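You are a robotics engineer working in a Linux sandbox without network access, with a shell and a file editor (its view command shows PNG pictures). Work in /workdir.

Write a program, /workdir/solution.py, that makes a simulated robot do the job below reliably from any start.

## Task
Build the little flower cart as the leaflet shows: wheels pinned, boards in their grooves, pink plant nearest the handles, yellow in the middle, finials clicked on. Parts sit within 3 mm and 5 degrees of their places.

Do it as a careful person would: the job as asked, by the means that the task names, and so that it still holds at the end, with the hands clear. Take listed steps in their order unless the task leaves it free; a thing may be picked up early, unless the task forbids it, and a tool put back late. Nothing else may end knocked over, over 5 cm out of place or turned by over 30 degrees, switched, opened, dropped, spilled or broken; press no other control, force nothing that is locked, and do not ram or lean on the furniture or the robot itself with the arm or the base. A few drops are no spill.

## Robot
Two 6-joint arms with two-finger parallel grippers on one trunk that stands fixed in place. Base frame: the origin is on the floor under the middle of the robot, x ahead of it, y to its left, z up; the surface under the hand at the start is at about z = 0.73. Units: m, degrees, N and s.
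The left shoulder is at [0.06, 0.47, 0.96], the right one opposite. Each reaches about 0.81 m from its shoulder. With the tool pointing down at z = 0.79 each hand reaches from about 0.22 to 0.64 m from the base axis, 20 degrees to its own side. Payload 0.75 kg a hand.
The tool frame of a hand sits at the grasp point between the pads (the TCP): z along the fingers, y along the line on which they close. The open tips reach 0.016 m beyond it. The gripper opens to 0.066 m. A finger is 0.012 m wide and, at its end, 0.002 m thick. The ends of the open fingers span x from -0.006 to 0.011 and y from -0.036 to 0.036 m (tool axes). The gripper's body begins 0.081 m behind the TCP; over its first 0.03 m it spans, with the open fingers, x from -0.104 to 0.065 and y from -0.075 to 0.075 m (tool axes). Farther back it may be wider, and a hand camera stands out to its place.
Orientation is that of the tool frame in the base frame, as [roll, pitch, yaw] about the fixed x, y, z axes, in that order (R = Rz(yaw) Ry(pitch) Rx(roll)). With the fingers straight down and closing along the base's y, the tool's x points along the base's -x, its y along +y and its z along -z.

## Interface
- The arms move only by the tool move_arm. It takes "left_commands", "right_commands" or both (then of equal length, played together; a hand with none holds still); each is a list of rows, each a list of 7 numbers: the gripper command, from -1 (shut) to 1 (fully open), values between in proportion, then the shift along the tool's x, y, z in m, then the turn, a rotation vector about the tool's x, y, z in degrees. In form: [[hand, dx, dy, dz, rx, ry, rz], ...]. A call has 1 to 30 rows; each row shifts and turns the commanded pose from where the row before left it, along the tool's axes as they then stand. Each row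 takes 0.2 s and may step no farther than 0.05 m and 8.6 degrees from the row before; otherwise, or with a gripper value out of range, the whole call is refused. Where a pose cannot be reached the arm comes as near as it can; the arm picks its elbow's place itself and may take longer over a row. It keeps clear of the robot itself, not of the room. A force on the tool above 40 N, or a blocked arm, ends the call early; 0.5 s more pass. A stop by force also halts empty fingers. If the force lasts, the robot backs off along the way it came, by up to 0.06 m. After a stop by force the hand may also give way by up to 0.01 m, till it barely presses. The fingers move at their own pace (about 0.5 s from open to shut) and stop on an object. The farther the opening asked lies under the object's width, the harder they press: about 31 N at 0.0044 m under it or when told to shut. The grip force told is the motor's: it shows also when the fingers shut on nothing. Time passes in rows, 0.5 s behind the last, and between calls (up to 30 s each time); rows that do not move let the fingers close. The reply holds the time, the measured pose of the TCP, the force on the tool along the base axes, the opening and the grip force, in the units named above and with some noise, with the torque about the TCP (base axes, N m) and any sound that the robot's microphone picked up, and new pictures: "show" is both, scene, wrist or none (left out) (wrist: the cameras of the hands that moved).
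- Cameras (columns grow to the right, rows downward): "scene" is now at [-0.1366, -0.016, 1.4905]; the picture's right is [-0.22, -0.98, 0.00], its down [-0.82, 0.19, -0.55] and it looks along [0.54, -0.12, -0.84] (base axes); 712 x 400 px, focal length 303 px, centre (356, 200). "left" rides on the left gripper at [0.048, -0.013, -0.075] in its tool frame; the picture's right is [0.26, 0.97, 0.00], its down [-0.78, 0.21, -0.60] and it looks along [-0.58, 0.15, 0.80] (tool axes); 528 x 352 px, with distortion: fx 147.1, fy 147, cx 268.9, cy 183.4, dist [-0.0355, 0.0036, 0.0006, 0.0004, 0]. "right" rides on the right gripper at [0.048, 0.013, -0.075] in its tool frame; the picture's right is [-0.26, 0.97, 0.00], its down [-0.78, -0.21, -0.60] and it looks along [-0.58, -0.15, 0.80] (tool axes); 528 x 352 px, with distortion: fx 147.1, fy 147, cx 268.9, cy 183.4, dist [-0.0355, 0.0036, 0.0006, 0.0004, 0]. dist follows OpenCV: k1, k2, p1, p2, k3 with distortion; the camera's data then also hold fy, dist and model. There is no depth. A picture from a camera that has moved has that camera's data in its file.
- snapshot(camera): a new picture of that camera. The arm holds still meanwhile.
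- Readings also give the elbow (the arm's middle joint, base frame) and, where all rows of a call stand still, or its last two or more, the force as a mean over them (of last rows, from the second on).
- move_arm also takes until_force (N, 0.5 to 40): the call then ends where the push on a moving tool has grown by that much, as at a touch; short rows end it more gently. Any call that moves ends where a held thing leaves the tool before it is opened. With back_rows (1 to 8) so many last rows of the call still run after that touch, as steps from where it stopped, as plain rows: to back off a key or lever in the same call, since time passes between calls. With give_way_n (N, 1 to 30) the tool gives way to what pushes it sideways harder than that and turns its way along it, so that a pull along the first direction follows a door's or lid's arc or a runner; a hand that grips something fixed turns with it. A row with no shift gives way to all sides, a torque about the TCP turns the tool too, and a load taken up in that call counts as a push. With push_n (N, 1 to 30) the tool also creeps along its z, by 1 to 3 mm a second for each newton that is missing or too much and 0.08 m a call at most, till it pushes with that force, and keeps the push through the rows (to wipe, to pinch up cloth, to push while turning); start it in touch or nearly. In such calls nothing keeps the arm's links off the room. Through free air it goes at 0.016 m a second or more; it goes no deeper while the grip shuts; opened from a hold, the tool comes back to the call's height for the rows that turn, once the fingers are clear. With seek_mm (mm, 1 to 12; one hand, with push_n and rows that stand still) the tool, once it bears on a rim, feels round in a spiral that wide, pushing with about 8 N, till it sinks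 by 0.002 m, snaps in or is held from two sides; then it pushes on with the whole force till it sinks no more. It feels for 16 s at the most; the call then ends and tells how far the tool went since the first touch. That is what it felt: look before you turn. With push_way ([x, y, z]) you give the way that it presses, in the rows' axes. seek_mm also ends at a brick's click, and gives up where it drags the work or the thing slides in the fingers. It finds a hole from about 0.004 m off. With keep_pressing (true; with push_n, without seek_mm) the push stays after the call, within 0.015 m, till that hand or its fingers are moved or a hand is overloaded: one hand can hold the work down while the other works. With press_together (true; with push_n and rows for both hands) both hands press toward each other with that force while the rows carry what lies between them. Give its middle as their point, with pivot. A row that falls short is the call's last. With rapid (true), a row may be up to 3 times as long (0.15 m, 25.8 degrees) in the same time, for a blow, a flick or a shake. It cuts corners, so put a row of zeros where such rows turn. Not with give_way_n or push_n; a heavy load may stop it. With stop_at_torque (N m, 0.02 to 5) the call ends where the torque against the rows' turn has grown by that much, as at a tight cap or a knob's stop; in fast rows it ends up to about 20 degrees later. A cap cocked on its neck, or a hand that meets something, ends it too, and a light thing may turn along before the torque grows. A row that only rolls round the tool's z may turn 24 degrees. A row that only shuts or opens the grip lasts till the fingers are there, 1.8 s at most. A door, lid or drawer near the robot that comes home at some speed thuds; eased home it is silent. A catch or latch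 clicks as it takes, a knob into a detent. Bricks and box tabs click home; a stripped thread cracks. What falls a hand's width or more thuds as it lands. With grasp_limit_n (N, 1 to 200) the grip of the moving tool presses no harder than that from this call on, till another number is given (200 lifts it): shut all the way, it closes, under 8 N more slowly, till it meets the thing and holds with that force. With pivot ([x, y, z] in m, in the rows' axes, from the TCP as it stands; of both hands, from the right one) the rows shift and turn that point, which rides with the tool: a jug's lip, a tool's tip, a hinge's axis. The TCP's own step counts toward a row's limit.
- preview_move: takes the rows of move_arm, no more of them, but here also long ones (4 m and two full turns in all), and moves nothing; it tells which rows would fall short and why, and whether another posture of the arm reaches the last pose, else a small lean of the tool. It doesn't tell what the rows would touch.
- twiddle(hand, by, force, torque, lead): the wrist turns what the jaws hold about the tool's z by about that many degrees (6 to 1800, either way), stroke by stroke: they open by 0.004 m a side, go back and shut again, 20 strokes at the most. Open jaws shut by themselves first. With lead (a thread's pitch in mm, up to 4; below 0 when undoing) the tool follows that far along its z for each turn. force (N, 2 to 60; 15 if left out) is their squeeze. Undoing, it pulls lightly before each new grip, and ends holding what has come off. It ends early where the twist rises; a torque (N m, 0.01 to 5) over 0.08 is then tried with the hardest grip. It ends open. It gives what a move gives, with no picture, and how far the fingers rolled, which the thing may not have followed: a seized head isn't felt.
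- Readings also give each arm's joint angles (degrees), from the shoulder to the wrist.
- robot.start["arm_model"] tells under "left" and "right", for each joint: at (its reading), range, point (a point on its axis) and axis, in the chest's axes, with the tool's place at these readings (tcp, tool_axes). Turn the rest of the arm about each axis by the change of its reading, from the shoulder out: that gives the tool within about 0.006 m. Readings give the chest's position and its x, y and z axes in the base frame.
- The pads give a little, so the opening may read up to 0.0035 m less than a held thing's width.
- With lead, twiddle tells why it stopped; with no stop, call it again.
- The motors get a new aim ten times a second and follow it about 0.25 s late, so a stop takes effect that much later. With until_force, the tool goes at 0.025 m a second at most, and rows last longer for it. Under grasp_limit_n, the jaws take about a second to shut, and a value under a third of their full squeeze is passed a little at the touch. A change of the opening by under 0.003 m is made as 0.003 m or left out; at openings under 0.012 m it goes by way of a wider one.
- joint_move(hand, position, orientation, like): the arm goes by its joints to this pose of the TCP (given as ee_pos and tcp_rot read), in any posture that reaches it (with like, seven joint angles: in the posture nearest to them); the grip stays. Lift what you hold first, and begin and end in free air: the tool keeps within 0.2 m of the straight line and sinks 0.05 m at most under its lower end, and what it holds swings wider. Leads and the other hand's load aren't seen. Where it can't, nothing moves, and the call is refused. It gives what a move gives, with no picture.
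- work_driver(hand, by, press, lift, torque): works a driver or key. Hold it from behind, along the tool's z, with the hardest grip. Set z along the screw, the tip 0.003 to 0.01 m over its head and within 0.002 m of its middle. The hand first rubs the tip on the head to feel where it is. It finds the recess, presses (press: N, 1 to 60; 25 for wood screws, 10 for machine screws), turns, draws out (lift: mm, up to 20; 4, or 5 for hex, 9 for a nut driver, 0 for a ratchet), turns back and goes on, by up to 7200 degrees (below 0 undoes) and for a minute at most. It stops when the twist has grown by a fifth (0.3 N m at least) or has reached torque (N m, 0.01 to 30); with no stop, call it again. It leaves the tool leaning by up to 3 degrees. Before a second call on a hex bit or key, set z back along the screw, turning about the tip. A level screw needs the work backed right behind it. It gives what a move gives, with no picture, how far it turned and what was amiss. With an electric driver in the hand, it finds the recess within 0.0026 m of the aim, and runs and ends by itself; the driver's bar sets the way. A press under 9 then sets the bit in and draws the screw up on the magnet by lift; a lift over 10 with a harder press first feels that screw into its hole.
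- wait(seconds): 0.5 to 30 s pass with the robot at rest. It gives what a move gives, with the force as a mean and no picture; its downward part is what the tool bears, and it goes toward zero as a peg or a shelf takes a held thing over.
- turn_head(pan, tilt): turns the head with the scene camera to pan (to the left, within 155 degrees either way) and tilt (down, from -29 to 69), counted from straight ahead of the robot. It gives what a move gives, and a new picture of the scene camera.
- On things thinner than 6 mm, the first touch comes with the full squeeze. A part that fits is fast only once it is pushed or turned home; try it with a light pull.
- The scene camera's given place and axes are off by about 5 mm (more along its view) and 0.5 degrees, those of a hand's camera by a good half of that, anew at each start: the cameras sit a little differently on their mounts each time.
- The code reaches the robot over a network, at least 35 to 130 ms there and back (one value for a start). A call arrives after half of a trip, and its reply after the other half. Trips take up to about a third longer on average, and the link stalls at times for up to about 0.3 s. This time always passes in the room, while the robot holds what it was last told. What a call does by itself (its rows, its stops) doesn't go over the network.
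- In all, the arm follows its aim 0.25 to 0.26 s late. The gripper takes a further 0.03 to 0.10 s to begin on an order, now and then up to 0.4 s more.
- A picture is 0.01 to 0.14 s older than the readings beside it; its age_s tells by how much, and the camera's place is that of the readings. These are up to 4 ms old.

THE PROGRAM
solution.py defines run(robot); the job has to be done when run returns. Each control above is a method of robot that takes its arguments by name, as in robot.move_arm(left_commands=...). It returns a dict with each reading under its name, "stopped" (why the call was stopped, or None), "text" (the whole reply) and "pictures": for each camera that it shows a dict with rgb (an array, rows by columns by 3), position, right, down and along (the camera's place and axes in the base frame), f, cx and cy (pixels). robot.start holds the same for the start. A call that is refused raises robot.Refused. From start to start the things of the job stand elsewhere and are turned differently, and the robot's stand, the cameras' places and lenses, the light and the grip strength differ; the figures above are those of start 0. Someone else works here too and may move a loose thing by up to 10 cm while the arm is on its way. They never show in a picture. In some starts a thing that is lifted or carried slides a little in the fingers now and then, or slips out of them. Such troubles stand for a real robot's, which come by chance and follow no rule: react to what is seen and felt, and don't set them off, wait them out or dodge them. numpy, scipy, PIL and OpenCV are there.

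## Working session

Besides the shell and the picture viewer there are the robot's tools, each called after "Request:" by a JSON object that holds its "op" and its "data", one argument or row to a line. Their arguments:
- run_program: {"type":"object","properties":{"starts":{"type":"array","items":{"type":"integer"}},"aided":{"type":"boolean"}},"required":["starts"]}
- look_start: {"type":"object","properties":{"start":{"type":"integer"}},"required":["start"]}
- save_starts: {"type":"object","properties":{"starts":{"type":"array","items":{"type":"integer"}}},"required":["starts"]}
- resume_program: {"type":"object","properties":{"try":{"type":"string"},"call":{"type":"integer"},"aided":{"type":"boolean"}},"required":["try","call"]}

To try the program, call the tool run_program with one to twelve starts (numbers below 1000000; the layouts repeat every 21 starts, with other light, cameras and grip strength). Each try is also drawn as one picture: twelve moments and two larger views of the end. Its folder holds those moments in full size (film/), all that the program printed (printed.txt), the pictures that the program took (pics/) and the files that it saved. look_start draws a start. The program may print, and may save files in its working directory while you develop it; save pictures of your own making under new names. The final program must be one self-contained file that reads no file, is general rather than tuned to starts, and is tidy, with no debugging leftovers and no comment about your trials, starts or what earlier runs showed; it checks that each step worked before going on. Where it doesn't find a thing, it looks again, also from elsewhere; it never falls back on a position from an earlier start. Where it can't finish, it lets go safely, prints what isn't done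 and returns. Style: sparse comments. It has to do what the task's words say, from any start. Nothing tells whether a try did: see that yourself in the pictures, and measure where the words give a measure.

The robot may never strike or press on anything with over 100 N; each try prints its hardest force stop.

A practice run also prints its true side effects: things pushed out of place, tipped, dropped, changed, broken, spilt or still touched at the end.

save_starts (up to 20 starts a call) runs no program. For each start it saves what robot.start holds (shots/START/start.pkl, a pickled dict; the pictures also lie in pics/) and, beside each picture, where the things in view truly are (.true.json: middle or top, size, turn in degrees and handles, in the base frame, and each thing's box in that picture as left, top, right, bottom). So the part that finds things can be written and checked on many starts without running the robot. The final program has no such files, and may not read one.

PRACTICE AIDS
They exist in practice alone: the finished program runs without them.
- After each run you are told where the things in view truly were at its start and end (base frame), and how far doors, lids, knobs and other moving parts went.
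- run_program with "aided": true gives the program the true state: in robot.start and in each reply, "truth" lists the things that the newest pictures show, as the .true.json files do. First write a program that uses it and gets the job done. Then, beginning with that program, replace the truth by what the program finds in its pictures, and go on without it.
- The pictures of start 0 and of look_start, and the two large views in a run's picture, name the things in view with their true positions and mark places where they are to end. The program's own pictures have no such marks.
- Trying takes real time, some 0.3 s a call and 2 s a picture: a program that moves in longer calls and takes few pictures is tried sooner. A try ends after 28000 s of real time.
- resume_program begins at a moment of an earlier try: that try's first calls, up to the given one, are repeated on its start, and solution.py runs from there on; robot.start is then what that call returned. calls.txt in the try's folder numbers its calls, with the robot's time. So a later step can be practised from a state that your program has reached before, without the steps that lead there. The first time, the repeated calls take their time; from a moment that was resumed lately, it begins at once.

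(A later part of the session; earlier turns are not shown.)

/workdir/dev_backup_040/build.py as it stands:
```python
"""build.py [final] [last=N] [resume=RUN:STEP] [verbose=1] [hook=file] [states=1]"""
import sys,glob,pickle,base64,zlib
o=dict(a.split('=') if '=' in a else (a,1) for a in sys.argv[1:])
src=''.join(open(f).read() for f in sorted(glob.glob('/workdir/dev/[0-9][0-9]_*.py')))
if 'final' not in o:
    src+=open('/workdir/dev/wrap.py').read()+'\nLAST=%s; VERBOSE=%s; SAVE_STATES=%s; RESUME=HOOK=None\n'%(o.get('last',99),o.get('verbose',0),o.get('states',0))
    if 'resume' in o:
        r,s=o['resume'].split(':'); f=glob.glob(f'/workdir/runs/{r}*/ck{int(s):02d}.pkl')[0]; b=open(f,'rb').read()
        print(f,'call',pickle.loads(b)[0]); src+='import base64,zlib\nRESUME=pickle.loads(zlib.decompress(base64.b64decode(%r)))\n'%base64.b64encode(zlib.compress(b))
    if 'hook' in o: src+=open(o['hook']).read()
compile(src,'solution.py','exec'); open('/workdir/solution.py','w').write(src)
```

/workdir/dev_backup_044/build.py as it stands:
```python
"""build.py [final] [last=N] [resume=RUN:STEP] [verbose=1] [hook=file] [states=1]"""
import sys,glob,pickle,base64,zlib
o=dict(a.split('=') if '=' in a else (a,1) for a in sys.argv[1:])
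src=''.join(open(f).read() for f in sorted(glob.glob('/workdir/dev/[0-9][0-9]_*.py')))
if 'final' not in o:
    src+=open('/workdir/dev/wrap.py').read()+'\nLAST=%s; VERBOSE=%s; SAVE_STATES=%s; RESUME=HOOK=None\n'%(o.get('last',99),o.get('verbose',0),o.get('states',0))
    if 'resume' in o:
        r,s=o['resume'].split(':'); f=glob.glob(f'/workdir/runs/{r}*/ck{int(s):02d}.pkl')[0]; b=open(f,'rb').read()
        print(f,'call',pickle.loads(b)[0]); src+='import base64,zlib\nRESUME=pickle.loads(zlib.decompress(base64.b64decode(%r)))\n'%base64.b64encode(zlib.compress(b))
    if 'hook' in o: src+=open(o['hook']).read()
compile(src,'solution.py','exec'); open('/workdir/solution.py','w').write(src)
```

```bash
cd /workdir && sed -n 330,520p dev/70_job.py
```

```text
                return Fitting(self, move.arm, move.target.slot, move.turns[1]).run()
            self.set_down(move.arm, goal)
        raise Trouble(f'no good hold on the {slot.name}')

    def straddle(self, arm, finial):
        """Sets the slightly parted fingertips on a finial, with the bulk of the hand turned away from the other one."""
        def tool(R, height):
            return pose(finial.pose()[:3, 3] + EZ * (0.0095 + height), R) @ pose(-PAD)

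        outward = unit(finial.pose()[:2, 3] - self.canopy.pose()[:2, 3])
        R = min((R @ ry(180) for R in ROUND), key=lambda R: arm.strain(tool(R, 0.03)) + 3 * max(R[:2, 0] @ outward, 0))
        arm.jaws(0.013)
        self.go(arm, arm.reach(tool(R, 0.03)))
        for height in (0.01, 0.002):
            self.cart.loosen(ON_TABLE / 10)
            sight = self.look(arm, finial)
            if self.canopy not in sight.found or finial not in sight.found and sight.presence(finial) < 0:
                raise Trouble('a finial is not where it was')
            arm.glide(tool(R, height))
        return arm.reach(tool(R, 0))

    def click_finials(self):
        """Presses the finials till they snap. The rear one is held down meanwhile, or the cart would tip."""
        slots = self.slots[-2:]
        arms = sorted(self.arms, key=lambda arm: np.linalg.norm(slots[0].part.middle() - arm.shoulder))
        postures = [self.straddle(arm, slot.part) for arm, slot in zip(arms, slots)]
        for arm, posture, slot in zip(arms, postures, slots):
            snaps = self.world.snaps
            for newtons in range(3, 30, 3):
                if slot is slots[1] and 0.7 * newtons > holding:
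                    holding += 3
                    arms[0].press(postures[0], holding)
                arm.press(posture, newtons)
                arm.call('wait', seconds=0.5)
                slot.fast |= self.world.snaps > snaps
                if slot.fast:
                    break
            if slot is slots[0]:
                holding = newtons
        for arm, posture in zip(arms[::-1], postures[::-1]):
            with contextlib.suppress(Halted):
                arm.press(posture, 0)
            with contextlib.suppress(Halted):
                arm.jaws(0.03)
            arm.glide(shifted(arm.tool(posture), EZ * 0.03), free=False)
        if not all(slot.fast for slot in slots):
            raise Trouble('a finial has not clicked')

    def check(self):
        """Looks at the finished cart from both sides; a part that is plainly missing is fitted anew.

        The plants are in the shade by now, and were seen in place before.
        """
        evidence = np.zeros(len(self.slots))
        for side in self.cart.pose()[:3, 1] * [[1], [-1]]:
            sight = self.peer(put(self.cart.pose(), (0.02, 0, 0.08)), near=0.2, side=1.2 * side)
            if not sight or not any(part.rides_on(self.cart) for part in sight.found):
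                self.cart.inspected = False
                raise Trouble('the cart is not where it was')
            evidence += [sight.presence(slot.part) for slot in self.slots]
        for slot in itertools.compress(self.slots, evidence < -0.2):
            if 'plant' not in slot.name and not self.sits(slot.part, slot.part.parent, slot.part.T, -0.3):
                raise Trouble(f'a {slot.name} has come off')
        self.park_both()
        self.checked = True

    def astray(self):
        """Whether the cart has to be brought to its station, and can still be held by its tray."""
        if self.station is None or not self.cart.found():
            return True
        off = offset(self.station, self.cart.pose())
        return (np.linalg.norm(off[:2]) > 0.03 or abs(off[5]) > 15 * DEG) and not self.slots[7].filled()

    def undone(self):
        """What is left to do, in order, as (words, action)."""
        if not self.surveyed:
            yield 'finding the parts', self.survey
        if self.astray():
            yield 'bringing the chassis within reach', self.bring_cart
        for slot in self.slots:
            if not slot.filled():
                yield f'fitting a {slot.name}', functools.partial(self.fill, slot)
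        if not all(slot.fast for slot in self.slots[-2:]):
            yield 'clicking the finials on', self.click_finials
        if np.linalg.norm(self.tugged) > 0.03:
            yield 'putting the wheel rack back', self.put_rack_back
        if not self.checked:
            yield 'the last check', self.check

    def recover(self):
        """Takes the hands away from the work and finds out how things stand."""
        for arm in self.arms:
            arm.call('wait', seconds=1)
            with contextlib.suppress(Trouble):
                if arm.load:
                    arm.check_hold()
            if arm.load is self.cart:
                T = self.cart.pose()
                self.set_down(arm, pose((*T[:2, 3], TABLE), rz(heading(T[:3, 0]))))
            if arm.pose()[2, 3] < TABLE + 0.27 and Room(arm).clearance([arm.posture()], arm.beads()) < 0.004:
                with contextlib.suppress(Trouble):
                    arm.glide(shifted(arm.pose(), EZ * 0.03) if arm.load else arm.pose() @ pose((0, 0, -0.03)), free=False)
        for arm in self.arms:
            arm.mishaps += 1
            if arm.load and (arm.load.awry or arm.mishaps > 2):
                arm.load.awry = True
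                arm.load.set(arm, inv(arm.grasp.held), sigmas(1, 1), PAD)
                self.park(self.other(arm))
                self.set_aside(arm.load, self.reserved())
        self.overview()
        wanted = [slot.name for slot in self.slots if not slot.filled() and not self.astray()][:1]
        for arm in self.arms:
            if arm.load and arm.load.name not in wanted:
                self.set_aside(arm.load, self.reserved())

    def build(self):
        failures, told, troubled = collections.Counter(), set(), False
        while max(failures.values(), default=0) < 12:
            words, action = next(self.undone(), ('', None))
            if action is None:
                return
            try:
                self.attempt = None
                (self.recover if troubled and self.surveyed else action)()
                troubled = False
            except Exception as trouble:
                if str(trouble) not in told:
                    print(f'Trouble with {words}: {trouble}')
                told.add(str(trouble))
                if self.attempt:
                    self.attempt[0].shunned.append(self.attempt[1])
                failures[words], troubled = failures[words] + (4 if isinstance(trouble, Missing) else 1), True

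    def give_up(self):
        """Sets down what the hands hold and takes them away."""
        for arm in self.arms:
                if arm.load:
                    self.set_aside(arm.load, [])
                self.park(arm)


def run(robot):
    job = Job(robot)
    job.build()
    left = [words for words, _ in job.undone()]
    if left:
        job.give_up()
    print('Not done: ' + ', '.join(left) if left else 'The flower cart is built.')
```

```bash
cd /workdir && cat dev/60_eyes.py
```

```text
# ---------------------------------------------------------------- finding and watching the parts

ON_TABLE = sigmas((10, 10, 0.1), (0.05, 0.05, 5))
RACKED = {'wheel rack': [(name, (x, y, z), R) for y in (-30, 30) for name, x, z, R in
                         (('wheel', -45, 52, rx(90)), ('pole', 65, 6, UPRIGHT), ('linch pin', 15, 27, UPRIGHT))],
          'board rack': [(name, (0, y, 25), UPRIGHT) for name, y in (('side board', -50), ('side board', 0), ('tail board', 50))]}


class Part(Thing):
    """A part of the kit. It is awry once it has fallen or slid, and may then lie or hang anyhow."""

    def __init__(self, world, name):
        self.kind, self.inspected, self.awry, self.last_seen = KINDS[name], False, False, None
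        self.shunned = []
        super().__init__(world, name, self.kind.shape)

    def middle(self):
        return put(self.pose(), self.shape.centre)

    def held(self):
        return isinstance(self.parent, Arm)

    def lose(self):
        self.last_seen = self.middle() if self.found() else self.last_seen
        self.parent, self.T, self.inspected = None, None, False

    def unsettle(self):
        if self.held():
            self.loosen(sigmas((3, 0.2, 3), (1, 9, 1)), PAD)
        elif self.awry and not self.parent:
            self.loosen(sigmas(4, 6), self.middle())
        else:
            self.loosen(sigmas(1, min(0.1 / self.shape.radius, 2.5)) if self.parent else ON_TABLE / 2.5)

    def level(self):
        """Takes it as standing flat on the table again."""
        d = np.r_[0, 0, TABLE - self.T[2, 3], cross(self.T[:3, 2], EZ)]
        self.set(None, nudged(self.T, d), ON_TABLE / 10)


class Eyes:
    def __init__(self, robot):
        self.robot, self.world = robot, World()
        world = self.world
        self.arms = [Arm(world, robot, side) for side in ('left', 'right')]
        self.head = Thing(world, 'scene')
        Thing(world, 'plinth', PLINTH, T=pose((0, 0, TABLE)))
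        self.leaflet = Thing(world, 'leaflet', LEAFLET)
        self.racks = [Part(world, name) for name in RACKED]
        self.parts = [Part(world, name) for name in ('canopy', 'chassis', *(c + ' plant' for c in PLANTS), 'finial', 'finial')]
        (self.canopy, self.cart), self.slots = self.parts[:2], leaflet_steps()
        self.surveyed, self.chance = False, np.random.default_rng(0)
        for rack in self.racks:
            for name, place, R in RACKED[rack.name]:
                self.parts.append(Part(world, name))
                self.parts[-1].set(rack, pose(np.multiply(place, MM), R), sigmas((0.7, 0.7, 0.3), 1))

    def other(self, arm):
        return self.arms[arm is self.arms[0]]

    def loose(self):
        return [p for p in self.racks + self.parts if p.parent is None]

    def group(self, part):
        """A part with the larger things that ride on it."""
        return [part] + [p for p in self.parts if p is not part and p.rides_on(part) and p.shape.radius > 0.03]

    def route(self, arm, posture, more=(), effort=1500):
        return None if posture is None else Room(arm, more=more).route(posture, arm.beads(), effort)

    def go(self, arm, posture, more=()):
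        way = self.route(arm, posture, more)
        if way is None:
            raise Trouble(f'no free way for the {arm.side} arm')
        arm.follow(way)

    def park(self, arm, more=()):
        posture = arm.reach(pose(arm.shoulder * (1, 1.17, 1) + (0.24, 0, 0.09), ry(180)))
        if abs(posture - arm.posture()).max() > 5:
            self.go(arm, posture, more)
        arm.open_wide()

    def park_both(self, more=()):
        for arm in sorted(self.arms, key=lambda arm: arm.load is not None):
            self.park(arm, more)

    def sight(self, arm=None):
        camera = arm.camera if arm else self.head
        if arm:
            arm.call('wait', seconds=0.5)
        view = View(self.robot.snapshot(camera=camera.name)['pictures'][camera.name])
        if camera.T is None:
            camera.set(None, view.told, sigmas(5, 0.5))
        return Sight(self.world, camera, view)

    def look(self, arm, *parts):
        """A picture from a hand. The fingers and the larger things in it set the camera's place right."""
        sight = self.sight(arm)
        if not arm.load:
            sight.fit(*arm.fingers)
        marks = [p for p in self.racks + self.parts
                 if p.found() and p.shape.radius > 0.03 and not any(map(p.rides_on, self.arms))]
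        marks = marks and list(itertools.compress(marks, sight.trace(*marks).edges.seen > 6))
        if marks:
            sight.fit(*marks, doubting=[arm, *marks])
        for part in self.loose():
            if part in sight.amiss and part.shape.radius > 0.03:
                place = part.middle()
                self.find_anew(part, sight)
                if np.linalg.norm(part.middle() - place) > 0.025 or sight.presence(part) < -0.2:
                    sight.moved.append(part)
        for part in parts:
            if part not in sight.found:
                sight.fit(part, doubting=[part])
        return sight

    def places(self, part, sight, near=None, room=0.002, least=0):
        """Where a picture may show a part, clear of other things, as (quality, middle, [(pose, doubt), ...]).

        What is awry may lie on or against another thing.
        """
        others, points = [p for p in self.racks + self.parts if p.found() and p is not part], skin(part.shape, 0.008, 0)[:, :3]
        riders, places = [(p.shape, p.T) for p in self.parts if p.parent is part], []
        supports = [(p, height) for p, height in zip((*self.racks, self.cart), (0.027, 0.018, 0.06)) if part.awry and p in others]
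        rests = [rest for rest in part.kind.rests if part.awry or rest.cost < FALLEN]
        for quality, T, rest in Search(sight).find([(part.shape, pose())] + riders, rests, near, least, supports):
            middle = put(T, part.shape.centre)
            if all(gaps([(p.shape, p.pose())], middle[None], 0)[0] > (0.01 if p.name == part.name else room)
                   for p in others if p.name == part.name or not part.awry):
                gap = gaps([(p.shape, p.pose()) for p in others], put(T, points), 0).min() if part.awry else 1
                if gap < -0.01 or gap > 0.012 and rest.cost == PROPPED:
                    continue
                if all(np.linalg.norm(place[1] - middle) > 0.012 for place in places):
                    places.append((quality, middle, []))
                best, _, rivals = min(places, key=lambda place: np.linalg.norm(place[1] - middle))
                if not rivals or quality > best - 0.25 and sight.camera is not self.head:
                    rivals.append((T, ON_TABLE + (gap < 0.012) * sigmas((0, 0, 8), (12, 12, 0))))
        return places

    def choose(self, part, sight, rivals):
        """Sets a part at that one of some (pose, doubt) which the edges bear out best; the first has an advantage."""
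        def place(T, sigma):
            self.world.P = kept.copy()
            part.set(None, T, sigma)
            if part.shape.radius < 0.05:
                part.loosen(sigmas(0, (0, 0, 15)))
                sight.assume(part, 0.06)
            return sight.trace(*self.group(part))

        if part in (self.cart, *self.racks):
            rivals = [(T @ pose(R=R), sigma) for T, sigma in rivals for R in HALF]
        kept = self.world.P
        first, *scores = [place(*rival).run(1000).score if rivals[1:] else 0 for rival in rivals]
        place(*rivals[np.argmax([1.08 * first + 0.7, *scores])])

    def find(self, part, sight, near=None):
        """Searches a picture for a part on the table."""
        part.lose()
        close = sight.camera is not self.head
        for quality, _, rivals in self.places(part, sight, near, 0.002 if close else 0.01)[:3]:
            self.choose(part, sight, rivals[:6])
            fits = sight.fit(part)
            hidden, alike = sight.around(part) if part.shape.radius < 0.03 else (0, 0)
            if alike < 0.1 and (fits or not close) and sight.presence(part) + quality > (0.25 if close or not fits else 0.14):
                part.inspected = close and hidden < 0.2
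                self.world.strangers = [s for s in self.world.strangers if s.distance(part.middle()[None])[0] > 0.005]
                return True
        part.T = None
        return False

    def find_anew(self, part, sight):
        """Searches for a thing that seems to have shifted; it keeps its place unless another is found."""
        T = part.T
        if not self.find(part, sight):
            part.set(None, T, ON_TABLE / 2)

    def glance(self):
        """Checks from the head that the loose things are where they were, and searches for the others."""
        sight = self.sight()
        for part in self.loose():
            if part.found():
                presence, fit = sight.presence(part), sight.trace(*self.group(part)).run(300)
                if presence < -0.1 or fit.seen > 40 and fit.match < 0.45 and presence < 0.4:
                    part.lose()
                elif fit.seen > 40 and fit.match < 0.3:
                    self.find_anew(part, sight)
        for part in self.loose():
            if not part.found():
                self.find(part, sight)
        return sight

    def overview(self):
        self.park_both()
        sight = self.glance()
        self.world.strangers = Search(sight).strangers()
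        return sight

    def views(self, arm, target, near, far, room, cost):
        """Postures with a free view of a point: the best for each of eight sides."""
        tools, ways, distance = viewpoints(arm, target, near, far)
        cost = cost(ways) + arm.strain(tools) * 0.4 + distance / 0.03
        k = np.flatnonzero(cost < np.inf)
        if not len(k):
            return []
        points = np.einsum('nij,mj->nmi', tools[k, :3], np.c_[OUTPOSTS, np.ones(len(OUTPOSTS))]).reshape(-1, 3)
        gap = np.minimum(gaps(room.bodies, points, 0), points[:, 2] - TABLE).reshape(len(k), -1).min(1)
        k = k[gap > 0.022]
        sides, balls, found = np.arctan2(ways[k, 1], ways[k, 0]) // (np.pi / 4), hand_beads(WIDEST), []
        for side in np.unique(sides):
            for i in sorted(k[sides == side], key=cost.take)[:25]:
                free = cast(room.bodies, target - ways[i] * distance[i], ways[i:i + 1])[0][0] > distance[i] - 0.03
                if free and room.clearance([arm.postures(tools[i])], balls) > 0.015:
                    found.append((cost[i], arm.postures(tools[i])))
                    break
        return sorted(found, key=lambda view: view[0])

    def peer(self, point, arms=None, near=0.14, side=np.zeros(3)):
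        """A look at a point from above, or rather from one side, with the hand that gets there best; None if none does."""
        views = [(cost, i, posture) for i, arm in enumerate(self.arms) if arm in (arms or self.arms) and not arm.load
                 for cost, posture in self.views(arm, point, near, 0.3, Room(arm, alone=True),
                                                 lambda ways: 6 * ways @ (EZ + side))]
        for _, i, posture in sorted(views, key=lambda view: view[0])[:3]:
            self.park(self.arms[1 - i])
            way = self.route(self.arms[i], posture)
            if way:
                self.arms[i].follow(way)
                self.arms[i].open_wide()
                return self.look(self.arms[i])
        return None

    def foresee(self, arm, posture, things, measure):
        """What a measure of doubt would come to after a picture of the things from this posture."""
        world, kept = self.world, (arm.q, arm.drift, self.world.P.copy(), None)
        arm.stands_at(chain(arm.shoulder, posture - arm.offsets)[2])
        for thing in things:
            Sight(world, arm.camera, arm.view).assume(thing)
        doubt = measure()
        arm.q, arm.drift, world.P, arm.known = kept
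        return doubt

    def find_leaflet(self, sight):
        """It leans at the far side of the table. If it is not made out, it counts among the strangers."""
        self.leaflet.T, foot = None, Shape([box(WHITE, (0, 3), (-210, 210), (0, 60))])
        for _, T, _ in Search(sight).find([(foot, pose()), (LEAFLET, pose())], [Rest(UPRIGHT, 1)]):
            if T[0, 3] > 0.68:
                self.leaflet.set(None, T, sigmas((15, 25, 0.1), (0.05, 2, 2)))
                sight.fit(self.leaflet)
                break

    def survey(self):
        self.park_both([(Shape([box(UNKNOWN, (200, 900), (-600, 600), (730, 900))]), pose())])
        self.robot.turn_head(pan=0, tilt=42)
        self.find_leaflet(self.overview())
        evidence = collections.Counter()
        for arm, rack in zip(self.arms, self.racks[::-1]):
            for thing, near in ((self.cart, 0.24), (rack, 0.2), (rack, 0.14)):
                sight = thing.found() and self.peer(thing.middle(), [arm], near)
                if sight:
                    self.shows(thing, sight, thing.middle())
                for part in self.racks + self.parts if sight else ():
                    if part.found() and (part in sight.found or part.parent in sight.found):
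                        evidence[part] += sight.presence(part)
        for part, seen in evidence.items():
            part.inspected = seen > 0.3 and part.found()
            if part.parent and seen < -0.25:
                part.lose()
        for part in self.loose():
            with contextlib.suppress(Missing):
                if not part.found():
                    self.inspect(part)
        self.surveyed = True

    def sits(self, part, holder, T, least=0.05):
        """Whether close looks show a part at T on a rack or on the cart."""
        part.set(holder, T, sigmas(1, 1.5))
        evidence = 0
        for side in (0 * EX, 0.7 * EY, -0.7 * EY):
            sight = self.peer(part.middle(), side=side)
            if sight:
                if part not in sight.found and part.shape.radius > 0.03:
                    sight.fit(part, doubting=[part])
                belied = part in sight.amiss and part not in sight.found
                evidence += min(sight.presence(part), -0.15 if belied else 1)
            if abs(evidence) > 0.3:
                break
        part.inspected = evidence > least
        if not part.inspected:
            part.parent = part.T = None
        return part.inspected

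    def shows(self, part, sight, place):
        """Whether a close picture shows a part on the table near a place."""
        if part not in sight.found or sight.presence(part) < 0.3:
            return self.find(part, sight, place)
        if part in (self.cart, *self.racks):
            self.choose(part, sight, [(part.T, ON_TABLE / 4)])
            sight.fit(*self.group(part))
        part.inspected = True
        return True

    def aslant(self, slope):
        return slope * rz(self.chance.uniform(0, 360))[:, 0]

    def borne_out(self, part, sight):
        """Whether a part that is awry, and may be propped up anyhow, looks right from another side too."""
        for _ in range(3 * (part.awry and part.shape.radius > 0.03)):
            place = part.middle()
            side = rz(110) @ unit((sight.eye() - place) * (1, 1, 0))
            sight = self.peer(place, near=0.13 + part.shape.radius * 0.6, side=0.7 * side)
            if not sight or (part in sight.found or sight.fit(part, doubting=[part])) and sight.presence(part) > 0.35:
                break
            if not self.find(part, sight, place):
                return False
        return True

    def lies(self, part, place):
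        """Whether close looks show a part on the table near a place."""
        for slope in (0.1, 0.5):
            sight = self.peer(place, near=0.13 + part.shape.radius * 0.6, side=self.aslant(slope))
            if sight and self.shows(part, sight, place) and part.inspected:
                return self.borne_out(part, sight)
        part.inspected = bool(sight) and part.found()
        return part.inspected

    def stowed(self, part):
        """Whether a missing part is in a free place of its rack, or in its slot if it was last seen there."""
        places = [(rack, pose(np.multiply(place, MM), R))
                  for rack in self.racks for name, place, R in RACKED[rack.name] if name == part.name]
        if self.cart.found() and part.last_seen is not None:
            places += [(self.cart, slot.T) for slot in self.slots if slot.name == part.name
                       and np.linalg.norm(put(self.cart.pose(), slot.T[:3, 3]) - part.last_seen) < 0.03 + part.shape.radius]
        for holder, T in places:
            self.inspect(holder)
            taken = any(p.found() and p.name == part.name and np.linalg.norm((p.pose() - holder.pose() @ T)[:3, 3]) < 0.015
                        for p in self.parts)
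            if not taken and self.sits(part, holder, T):
                return True
        return False

    def inspect(self, part):
        """Makes sure of a part from close by; searches for it if it is not there."""
        if part.held():
            return
        if part.parent:
            self.inspect(part.parent)
        if part.found() and (part.inspected or
                             (self.sits(part, part.parent, part.T) if part.parent else self.lies(part, part.middle()))):
            return
        hint = part.last_seen
        for attempt in range(2):
            sight = self.overview()
            if part.found() and self.lies(part, part.middle()):
                return
            part.lose()
            part.last_seen = hint
            if not attempt and hint is not None and self.stowed(part):
                return
        leads = [middle[:2] for _, middle, _ in self.places(part, sight, room=-0.003, least=-0.15)]
        places = lattice((0.3, 0.48, 0.66), (-0.2, -0.4, 0, 0.2, 0.4, 0.56))
        if hint is not None:
            leads, places = [hint[:2], *leads], sorted(places, key=lambda place: np.linalg.norm(place - hint[:2]))
        for place in [*leads[:5], *places]:
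            sight = self.peer(np.r_[place, TABLE + 0.01], near=0.18, side=self.aslant(0.25))
            if sight and self.find(part, sight):
                if self.borne_out(part, sight) if part.inspected else self.lies(part, part.middle()):
                    return
            part.lose()
        part.last_seen = hint
        if not self.stowed(part):
            raise Missing(f'the {part.name} is not to be seen')
```

```bash
cd /workdir && python dev/build.py && cat dev/65_fit.py
```

```text
# ---------------------------------------------------------------- putting a part into its place

class Fitting:
    """Brings the part that an arm holds into its slot. Places are told as shifts of the part's tips from home."""

    def __init__(self, job, arm, slot, spin):
        self.job, self.arm, self.slot, self.part, self.cart = job, arm, slot, arm.load, job.cart
        self.base = job.canopy if slot.name == 'finial' else job.cart
        self.home = slot.T @ spin
        if self.base is not job.cart:
            self.home = pose((np.sign(self.base.T[0, 0] * slot.T[0, 3]) * 0.109, 0, 0.061), self.base.T[:3, :3].T) @ spin
        self.out, self.tips, self.cameras = slot.out, put(self.home, self.part.kind.tips), [arm]
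        self.shifts = self.locate()

    def locate(self):
        return put(inv(self.base.pose()) @ self.part.pose(), self.part.kind.tips) - self.tips

    def across(self, shifts):
        return np.linalg.norm(shifts - (shifts @ self.out)[..., None] * self.out, axis=-1)

    def tool(self, shifts):
        shifts, span, middle = np.broadcast_to(shifts, self.tips.shape), self.tips[-1] - self.tips[0], self.tips.mean(0)
        d = np.r_[shifts.mean(0), cross(span, shifts[-1] - shifts[0]) / max(span @ span, 1e-9)]
        return self.base.pose() @ nudged(pose(middle), d) @ pose(-middle) @ self.home @ inv(self.part.T)

    def doubt(self):
        T, spread, out = self.part.pose(), self.part.doubt(self.base), self.base.pose()[:3, :3] @ self.out
        tips = [(np.eye(3) - 0.6 * np.outer(out, out)) @ carried(T, pose(p))[:3] for p in put(T, self.part.kind.tips)]
        return np.sqrt(np.mean([np.trace(M @ spread @ M.T) for M in tips]))

    def watch(self):
        """Brings the free hand to where its camera tells most."""
        job, arm, other = self.job, self.arm, self.job.other(self.arm)
        tools = [self.tool(self.out * h) for h in (self.slot.depth, 0)] + [self.tool(0) @ pose((0, 0, -arm.grasp.back))]
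        moving = [body for T in tools for body in arm.bodies(T)]
        target = put(self.base.pose(), self.tips.mean(0) + self.out * (self.slot.depth + 0.008))
        views = job.views(other, target, 0.1, 0.3, Room(other, more=moving), lambda ways: -2 * ways[:, 2])
        rated = [(job.foresee(other, q, (self.base, self.part), self.doubt) / 0.0001 + cost / 6, i)
                 for i, (cost, q) in enumerate(views)]
        for rating, i in sorted(rated):
            helps = rating - views[i][0] / 6 < 0.85 * self.doubt() / 0.0001
            way = helps and job.route(other, views[i][1], moving, 60)
            if way:
                other.follow(way)
                self.cameras.append(other)
                return

    def measure(self, touched=False):
        """Looks at the part and the cart. A touch may have shifted or tipped the cart and turned the part in the fingers."""
        self.arm.check_hold()
        self.cart.loosen(sigmas((2.5, 2.5, 0.5), (1.5, 0.7, 1.2)) if touched else ON_TABLE / 20)
        if touched:
            self.part.loosen(sigmas((0.5, 0.05, 0.5), (0.5, 2, 0.5)), PAD)
        seen, group = False, self.job.group(self.cart)
        for arm in self.cameras:
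            sight = self.job.sight(arm)
            seen |= bool(sight.fit(*group, doubting=[self.cart]))
            sight.fit(self.part, doubting=[self.part])
        self.shifts = self.locate()
        if touched:
            self.cart.level()
        if not seen:
            self.cart.inspected = False
            raise Trouble('the cart is not where it was')

    def gates(self):
        """For each stage of the way in: the tips' shifts at the first touch, and the tips that touch."""
        mouth = np.tile(self.out * self.slot.depth, (len(self.tips), 1))
        if 'board' not in self.slot.name:
            return [(mouth, np.ones(len(mouth), bool))]
        along, lead = unit(self.tips[1] - self.tips[0]), 0.008 * self.out
        return [(mouth + 0.001 * along + [0 * lead, lead], np.array([True, False])),
                (mouth - 0.0004 * along - [lead, 0 * lead], np.array([False, True]))]

    def entries(self, mouth, leading):
        """Taps the leading tips at the opening, farther and farther off the aim; yields whenever they go in."""
        arm, slot = self.arm, self.slot
        for attempt in range(24):
            aside = rz(137.5 * attempt)[:2, 0] * slot.play * 0.6 * np.sqrt(attempt % 12)
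            goal = mouth + np.outer(leading, frame(self.out)[:, :2] @ aside)
            arm.glide(self.tool(goal + self.out * 0.004))
            self.measure()
            for again in range(6):
                for height in (0.004, 0.0027, 0.0014)[again == 0:]:
                    arm.glide(self.tool(goal + self.out * height))
                if self.across(self.locate() - goal)[leading].max() < max(slot.play / 2.5, 0.0003) * (1 + again / 4):
                    break
            for height in (-0.001, -0.004):
                arm.glide(self.tool(goal + self.out * height), free=False)
            self.measure(True)
            beyond = (self.shifts - mouth)[leading]
            if (beyond @ self.out).max() < -0.002 and self.across(beyond).max() < 0.004:
                yield
        self.part.awry = True
        raise Trouble(f'the {slot.name} does not go in')

    def height(self):
        return (self.shifts @ self.out).max()

    def push_home(self):
        """Whether the part goes all the way in, or so far that it drops home when let go."""
        wheel, heights = self.slot.name == 'wheel', [np.inf, np.inf, self.height()]
        while heights[-1] > self.slot.slack:
            if len(heights) > 10 or heights[-3] - heights[-1] < 0.001 and not wheel:
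                return heights[-1] < (0.0013 if wheel else 0.0035)
            self.arm.glide(self.tool(self.out * max(heights[-1] - 0.022, -0.0007 if wheel else 0.0004)), 0.005, False)
            self.measure(True)
            heights.append(self.height())
        return True

    def seat(self):
        """Takes the part to be in its slot: a wheel stays where it is on the axle, the others drop home."""
        axial = (self.shifts @ self.out).mean() if self.slot.name == 'wheel' else 0
        self.part.set(self.base, shifted(self.home, self.out * axial), sigmas(0.6, min(0.003 / self.part.shape.radius ** 2, 2)))
        return self.part.T

    def proud(self):
        return (self.locate() @ self.out).max() > self.slot.slack + 0.0009

    def release(self):
        job, part, slot, seated = self.job, self.part, self.slot, self.seat()
        slot.part, slot.fast, part.last_seen = part, False, part.middle()
        job.let_go(self.arm)
        self.cart.loosen(ON_TABLE / 5)
        evidence = sum(job.look(arm, part).presence(part) for arm in self.cameras)
        job.park(job.other(self.arm))
        if (evidence < 0.15 or self.proud()) and not job.sits(part, self.base, seated):
            raise Trouble(f'the {slot.name} has not stayed in its place')
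        if self.proud() and slot.redone < 2:
            slot.part, slot.redone = None, slot.redone + 1
            raise Trouble(f'the {slot.name} is not home')

    def run(self):
        self.part.loosen(sigmas((1, 0.05, 1), (0.3, 3, 0.3)), PAD)
        self.cart.loosen(ON_TABLE / 5)
        for rider in self.job.group(self.cart)[1:]:
            rider.loosen(sigmas(0.3, 0.2))
        self.job.look(self.arm, self.part)
        if self.doubt() > self.slot.play / 2.5:
            self.watch()
        self.measure()
        try:
            *first, last = (self.entries(*gate) for gate in self.gates())
            for entries in first:
                next(entries)
            if not any(self.push_home() for _ in itertools.islice(last, 4)):
                self.part.awry = True
                raise Trouble(f'the {self.slot.name} sticks')
        except Trouble:
            with contextlib.suppress(Trouble):
                if self.arm.load:
                    self.arm.check_hold()
                    self.arm.glide(self.tool(self.out * (self.slot.depth + self.slot.clear)), 0.005, False)
            if not self.arm.load and self.height() < self.slot.depth:
                self.seat()
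            raise
        self.release()
```

Request:
{"op": "run_program", "data": {
  "starts": [105,108,109],
  "aided": true
}}

```text
start 105: the program ran to its end; ended at 1843 s after 1551 calls; force stops 0; side effects: none; picture: runs/045_start105/film.png
truly, at the start (base frame, m): cart chassis middle [0.443, 0.02, 0.777], turned 89.0 degrees; side board middle [0.423, 0.309, 0.755], turned -87.0 degrees; side board middle [0.473, 0.312, 0.755], turned -87.0 degrees; tail board middle [0.523, 0.315, 0.755], turned -87.0 degrees; cart wheel middle [0.552, -0.227, 0.782], turned -88.0 degrees; canopy pole middle [0.556, -0.337, 0.813], turned -88.0 degrees; cart wheel middle [0.612, -0.224, 0.782], turned -88.0 degrees; canopy pole middle [0.616, -0.334, 0.813], turned -88.0 degrees; striped canopy middle [0.625, 0.213, 0.754], turned -93.0 degrees; pink potted plant middle [0.468, -0.198, 0.766], turned -85.0 degrees; yellow potted plant middle [0.32, -0.331, 0.766], turned -66.0 degrees; purple potted plant middle [0.36, -0.244, 0.766], turned 62.0 degrees; ball finial middle [0.597, 0.478, 0.739], turned -61.0 degrees; ball finial middle [0.607, 0.045, 0.739], turned 159.0 degrees; wheel rack middle [0.584, -0.27, 0.743], turned -88.0 degrees; column sleeve middle [0.545, -0.435, 0.757], turned -90.0 degrees
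truly, at the end (base frame, m): cart chassis middle [0.348, 0.02, 0.777], turned -90.0 degrees; side board middle [0.307, -0.001, 0.805], turned -90.0 degrees; side board middle [0.391, -0.001, 0.805], turned -90.0 degrees; cart wheel middle [0.41, -0.041, 0.768], turned -90.0 degrees; linch pin middle [0.268, -0.04, 0.774], turned -60.0 degrees; canopy pole middle [0.348, -0.11, 0.863], turned -52.0 degrees; cart wheel middle [0.287, -0.041, 0.768], turned -90.0 degrees; linch pin middle [0.429, -0.041, 0.774], turned 109.0 degrees; striped canopy middle [0.349, -0.001, 0.907], turned -90.0 degrees; pink potted plant middle [0.349, 0.052, 0.822], turned -72.0 degrees; yellow potted plant middle [0.348, -0.001, 0.822], turned 24.0 degrees; purple potted plant middle [0.348, -0.054, 0.822], turned 129.0 degrees; ball finial middle [0.349, 0.108, 0.944], turned -150.0 degrees; ball finial middle [0.349, -0.111, 0.944], turned 75.0 degrees; flower dish middle [0.475, -0.55, 0.738], turned -90.0 degrees; leaflet middle [0.423, 0.791, 0.863], turned 180.0 degrees
The flower cart is built.

start 108: the program ran to its end; ended at 3996 s after 2402 calls; force stops 0; side effects: none; picture: runs/045_start108/film.png
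truly, at the start (base frame, m): cart chassis middle [0.363, 0.062, 0.777], turned 80.0 degrees; side board middle [0.346, 0.33, 0.755], turned -82.0 degrees; side board middle [0.395, 0.337, 0.755], turned -82.0 degrees; tail board middle [0.445, 0.344, 0.755], turned -82.0 degrees; cart wheel middle [0.621, -0.066, 0.782], turned -91.0 degrees; canopy pole middle [0.619, -0.176, 0.813], turned -91.0 degrees; cart wheel middle [0.681, -0.068, 0.782], turned -91.0 degrees; canopy pole middle [0.679, -0.178, 0.813], turned -91.0 degrees; striped canopy middle [0.591, 0.26, 0.754], turned -104.0 degrees; pink potted plant middle [0.474, -0.135, 0.766], turned 13.0 degrees; yellow potted plant middle [0.386, -0.362, 0.766], turned -170.0 degrees; purple potted plant middle [0.443, -0.216, 0.766], turned -78.0 degrees; ball finial middle [0.505, 0.491, 0.739], turned 143.0 degrees; ball finial middle [0.523, -0.013, 0.739], turned 106.0 degrees; board rack middle [0.395, 0.337, 0.739], turned -82.0 degrees
truly, at the end (base frame, m): cart chassis middle [0.361, 0.024, 0.777], turned -94.0 degrees; side board middle [0.318, 0.007, 0.805], turned -93.0 degrees; side board middle [0.402, 0.001, 0.805], turned -93.0 degrees; tail board middle [0.365, 0.093, 0.805], turned -4.0 degrees; cart wheel middle [0.42, -0.04, 0.768], turned 86.0 degrees; canopy pole middle [0.353, -0.105, 0.863], turned -77.0 degrees; cart wheel middle [0.296, -0.033, 0.768], turned -94.0 degrees; linch pin middle [0.438, -0.041, 0.774], turned -148.0 degrees; striped canopy middle [0.36, 0.003, 0.907], turned -94.0 degrees; pink potted plant middle [0.364, 0.057, 0.822], turned 19.0 degrees; yellow potted plant middle [0.36, 0.004, 0.822], turned -80.0 degrees; purple potted plant middle [0.356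, -0.05, 0.822], turned -37.0 degrees; ball finial middle [0.599, 0.057, 0.739], turned -61.0 degrees; flower dish middle [0.475, -0.55, 0.738], turned -90.0 degrees; leaflet middle [0.422, 0.791, 0.863], turned -180.0 degrees; board rack middle [0.396, 0.337, 0.739], turned -82.0 degrees
Trouble with fitting a wheel: right arm: stopped (right hand): the held thing left the tool; the commanded pose is now the measured one
Trouble with fitting a linch pin: the cart is not where it was
Trouble with fitting a finial: left arm: stopped in row 8 (left hand): the held thing left the tool; the commanded pose is now the measured one
Trouble with fitting a finial: missed the finial
Trouble with fitting a finial: the finial is not where it was
Trouble with fitting a finial: the finial is not to be seen
Not done: fitting a finial, fitting a finial, clicking the finials on, putting the wheel rack back, the last check

start 109: the program ran to its end; ended at 2014 s after 1562 calls; force stops 0; side effects: none; picture: runs/045_start109/film.png
truly, at the start (base frame, m): cart chassis middle [0.34, 0.04, 0.777], turned -73.0 degrees; side board middle [0.347, 0.327, 0.755], turned -91.0 degrees; side board middle [0.397, 0.325, 0.755], turned -91.0 degrees; tail board middle [0.447, 0.324, 0.755], turned -91.0 degrees; cart wheel middle [0.616, -0.214, 0.782], turned -117.0 degrees; linch pin middle [0.589, -0.268, 0.756], turned -117.0 degrees; canopy pole middle [0.566, -0.312, 0.813], turned -117.0 degrees; cart wheel middle [0.67, -0.242, 0.782], turned -117.0 degrees; canopy pole middle [0.62, -0.339, 0.813], turned -117.0 degrees; striped canopy middle [0.598, 0.217, 0.754], turned -78.0 degrees; pink potted plant middle [0.583, 0.033, 0.766], turned 100.0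 degrees; yellow potted plant middle [0.34, -0.259, 0.766], turned -6.0 degrees; purple potted plant middle [0.477, -0.276, 0.766], turned -2.0 degrees; ball finial middle [0.576, 0.495, 0.739], turned -61.0 degrees; wheel rack middle [0.623, -0.268, 0.743], turned -117.0 degrees; column sleeve middle [0.545, -0.435, 0.757], turned -90.0 degrees
truly, at the end (base frame, m): cart chassis middle [0.351, 0.025, 0.777], turned -90.0 degrees; side board middle [0.393, 0.004, 0.805], turned -90.0 degrees; side board middle [0.309, 0.004, 0.805], turned -90.0 degrees; tail board middle [0.351, 0.094, 0.805], turned 0.0 degrees; cart wheel middle [0.413, -0.036, 0.768], turned -90.0 degrees; linch pin middle [0.271, -0.036, 0.774], turned -49.0 degrees; canopy pole middle [0.351, -0.105, 0.863], turned -87.0 degrees; cart wheel middle [0.29, -0.036, 0.769], turned -90.0 degrees; linch pin middle [0.432, -0.036, 0.774], turned 59.0 degrees; striped canopy middle [0.352, 0.004, 0.907], turned -90.0 degrees; pink potted plant middle [0.351, 0.057, 0.822], turned 176.0 degrees; yellow potted plant middle [0.35, 0.004, 0.822], turned -48.0 degrees; purple potted plant middle [0.352, -0.049, 0.822], turned -3.0 degrees; ball finial middle [0.352, -0.105, 0.944], turned 142.0 degrees; ball finial middle [0.351, 0.113, 0.944], turned -149.0 degrees; flower dish middle [0.475, -0.55, 0.738], turned -90.0 degrees
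Trouble with fitting a side board: left arm: stopped in row 26 (left hand): the held thing left the tool; the commanded pose is now the measured one
The flower cart is built.
```

```bash
cd /workdir && grep -n "RECOVER\|STEP\|TRUTH\|STOP\|SOUND" runs/045_start108/log.txt | cut -c1-200
```

```text
1:#0 0s STEP 0 cpu 0
2:#10 23s TRUTH side board [395.,337.,755.] -82.0
3:#10 23s TRUTH cart wheel [681.,-68.,782.] -91.0
4:#10 23s TRUTH canopy pole [679.,-178.,813.] -91.0
5:#10 23s TRUTH ball finial [523.,-13.,739.] 106.0
15:#15 47s TRUTH linch pin [515.,-280.,736.] -179.0
31:#55 156s TRUTH leaflet [829.,-5.,863.] -90.0
45:#84 238s STEP 1 cpu 39
65:#235 414s STEP 2 cpu 45
84:#296 471s STEP 3 cpu 48
96:#357 540s STOP stopped (right hand): the held thing left the tool; the commanded pose is now the measured one
98:#357 540s RECOVER right arm: stopped (right hand): the held thing left the tool; the commanded pose is now the measured one
131:#486 710s STEP 4 cpu 68
182:#670 980s STEP 5 cpu 234
205:#772 1143s TRUTH linch pin [281.,-38.,789.] -6.0
206:#772 1143s TRUTH cart wheel [298.,-38.,781.] -85.0
209:#781 1150s RECOVER the cart is not where it was
239:#900 1326s STEP 6 cpu 287
273:#1022 1459s STEP 7 cpu 294
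309:#1154 1595s STEP 8 cpu 304
345:#1280 1734s STEP 9 cpu 316
372:#1359 1834s STEP 10 cpu 323
396:#1448 1940s STEP 11 cpu 330
419:#1515 2016s STEP 12 cpu 337
442:#1596 2105s STEP 13 cpu 343
465:#1679 2200s STEP 14 cpu 348
489:#1759 2318s STEP 15 cpu 358
498:#1797 2396s STOP stopped in row 8 (left hand): the held thing left the tool; the commanded pose is now the measured one
499:#1797 2396s SOUND ['heard: thud']
501:#1797 2396s RECOVER left arm: stopped in row 8 (left hand): the held thing left the tool; the commanded pose is now the measured one
502:#1804 2408s TRUTH ball finial [587.,55.,739.] -55.0
503:#1804 2408s TRUTH ball finial [579.,37.,739.] 56.0
548:#1934 2772s TRUTH leaflet [824.,-715.,863.] -90.0
560:#1963 2818s RECOVER missed the finial
561:#1970 2834s TRUTH ball finial [599.,57.,739.] -61.0
562:#1970 2834s TRUTH ball finial [420.,30.,739.] -37.0
570:#1985 2877s RECOVER the finial is not where it was
619:#2133 3275s RECOVER the finial is not to be seen
666:#2263 3613s RECOVER the finial is not to be seen
```

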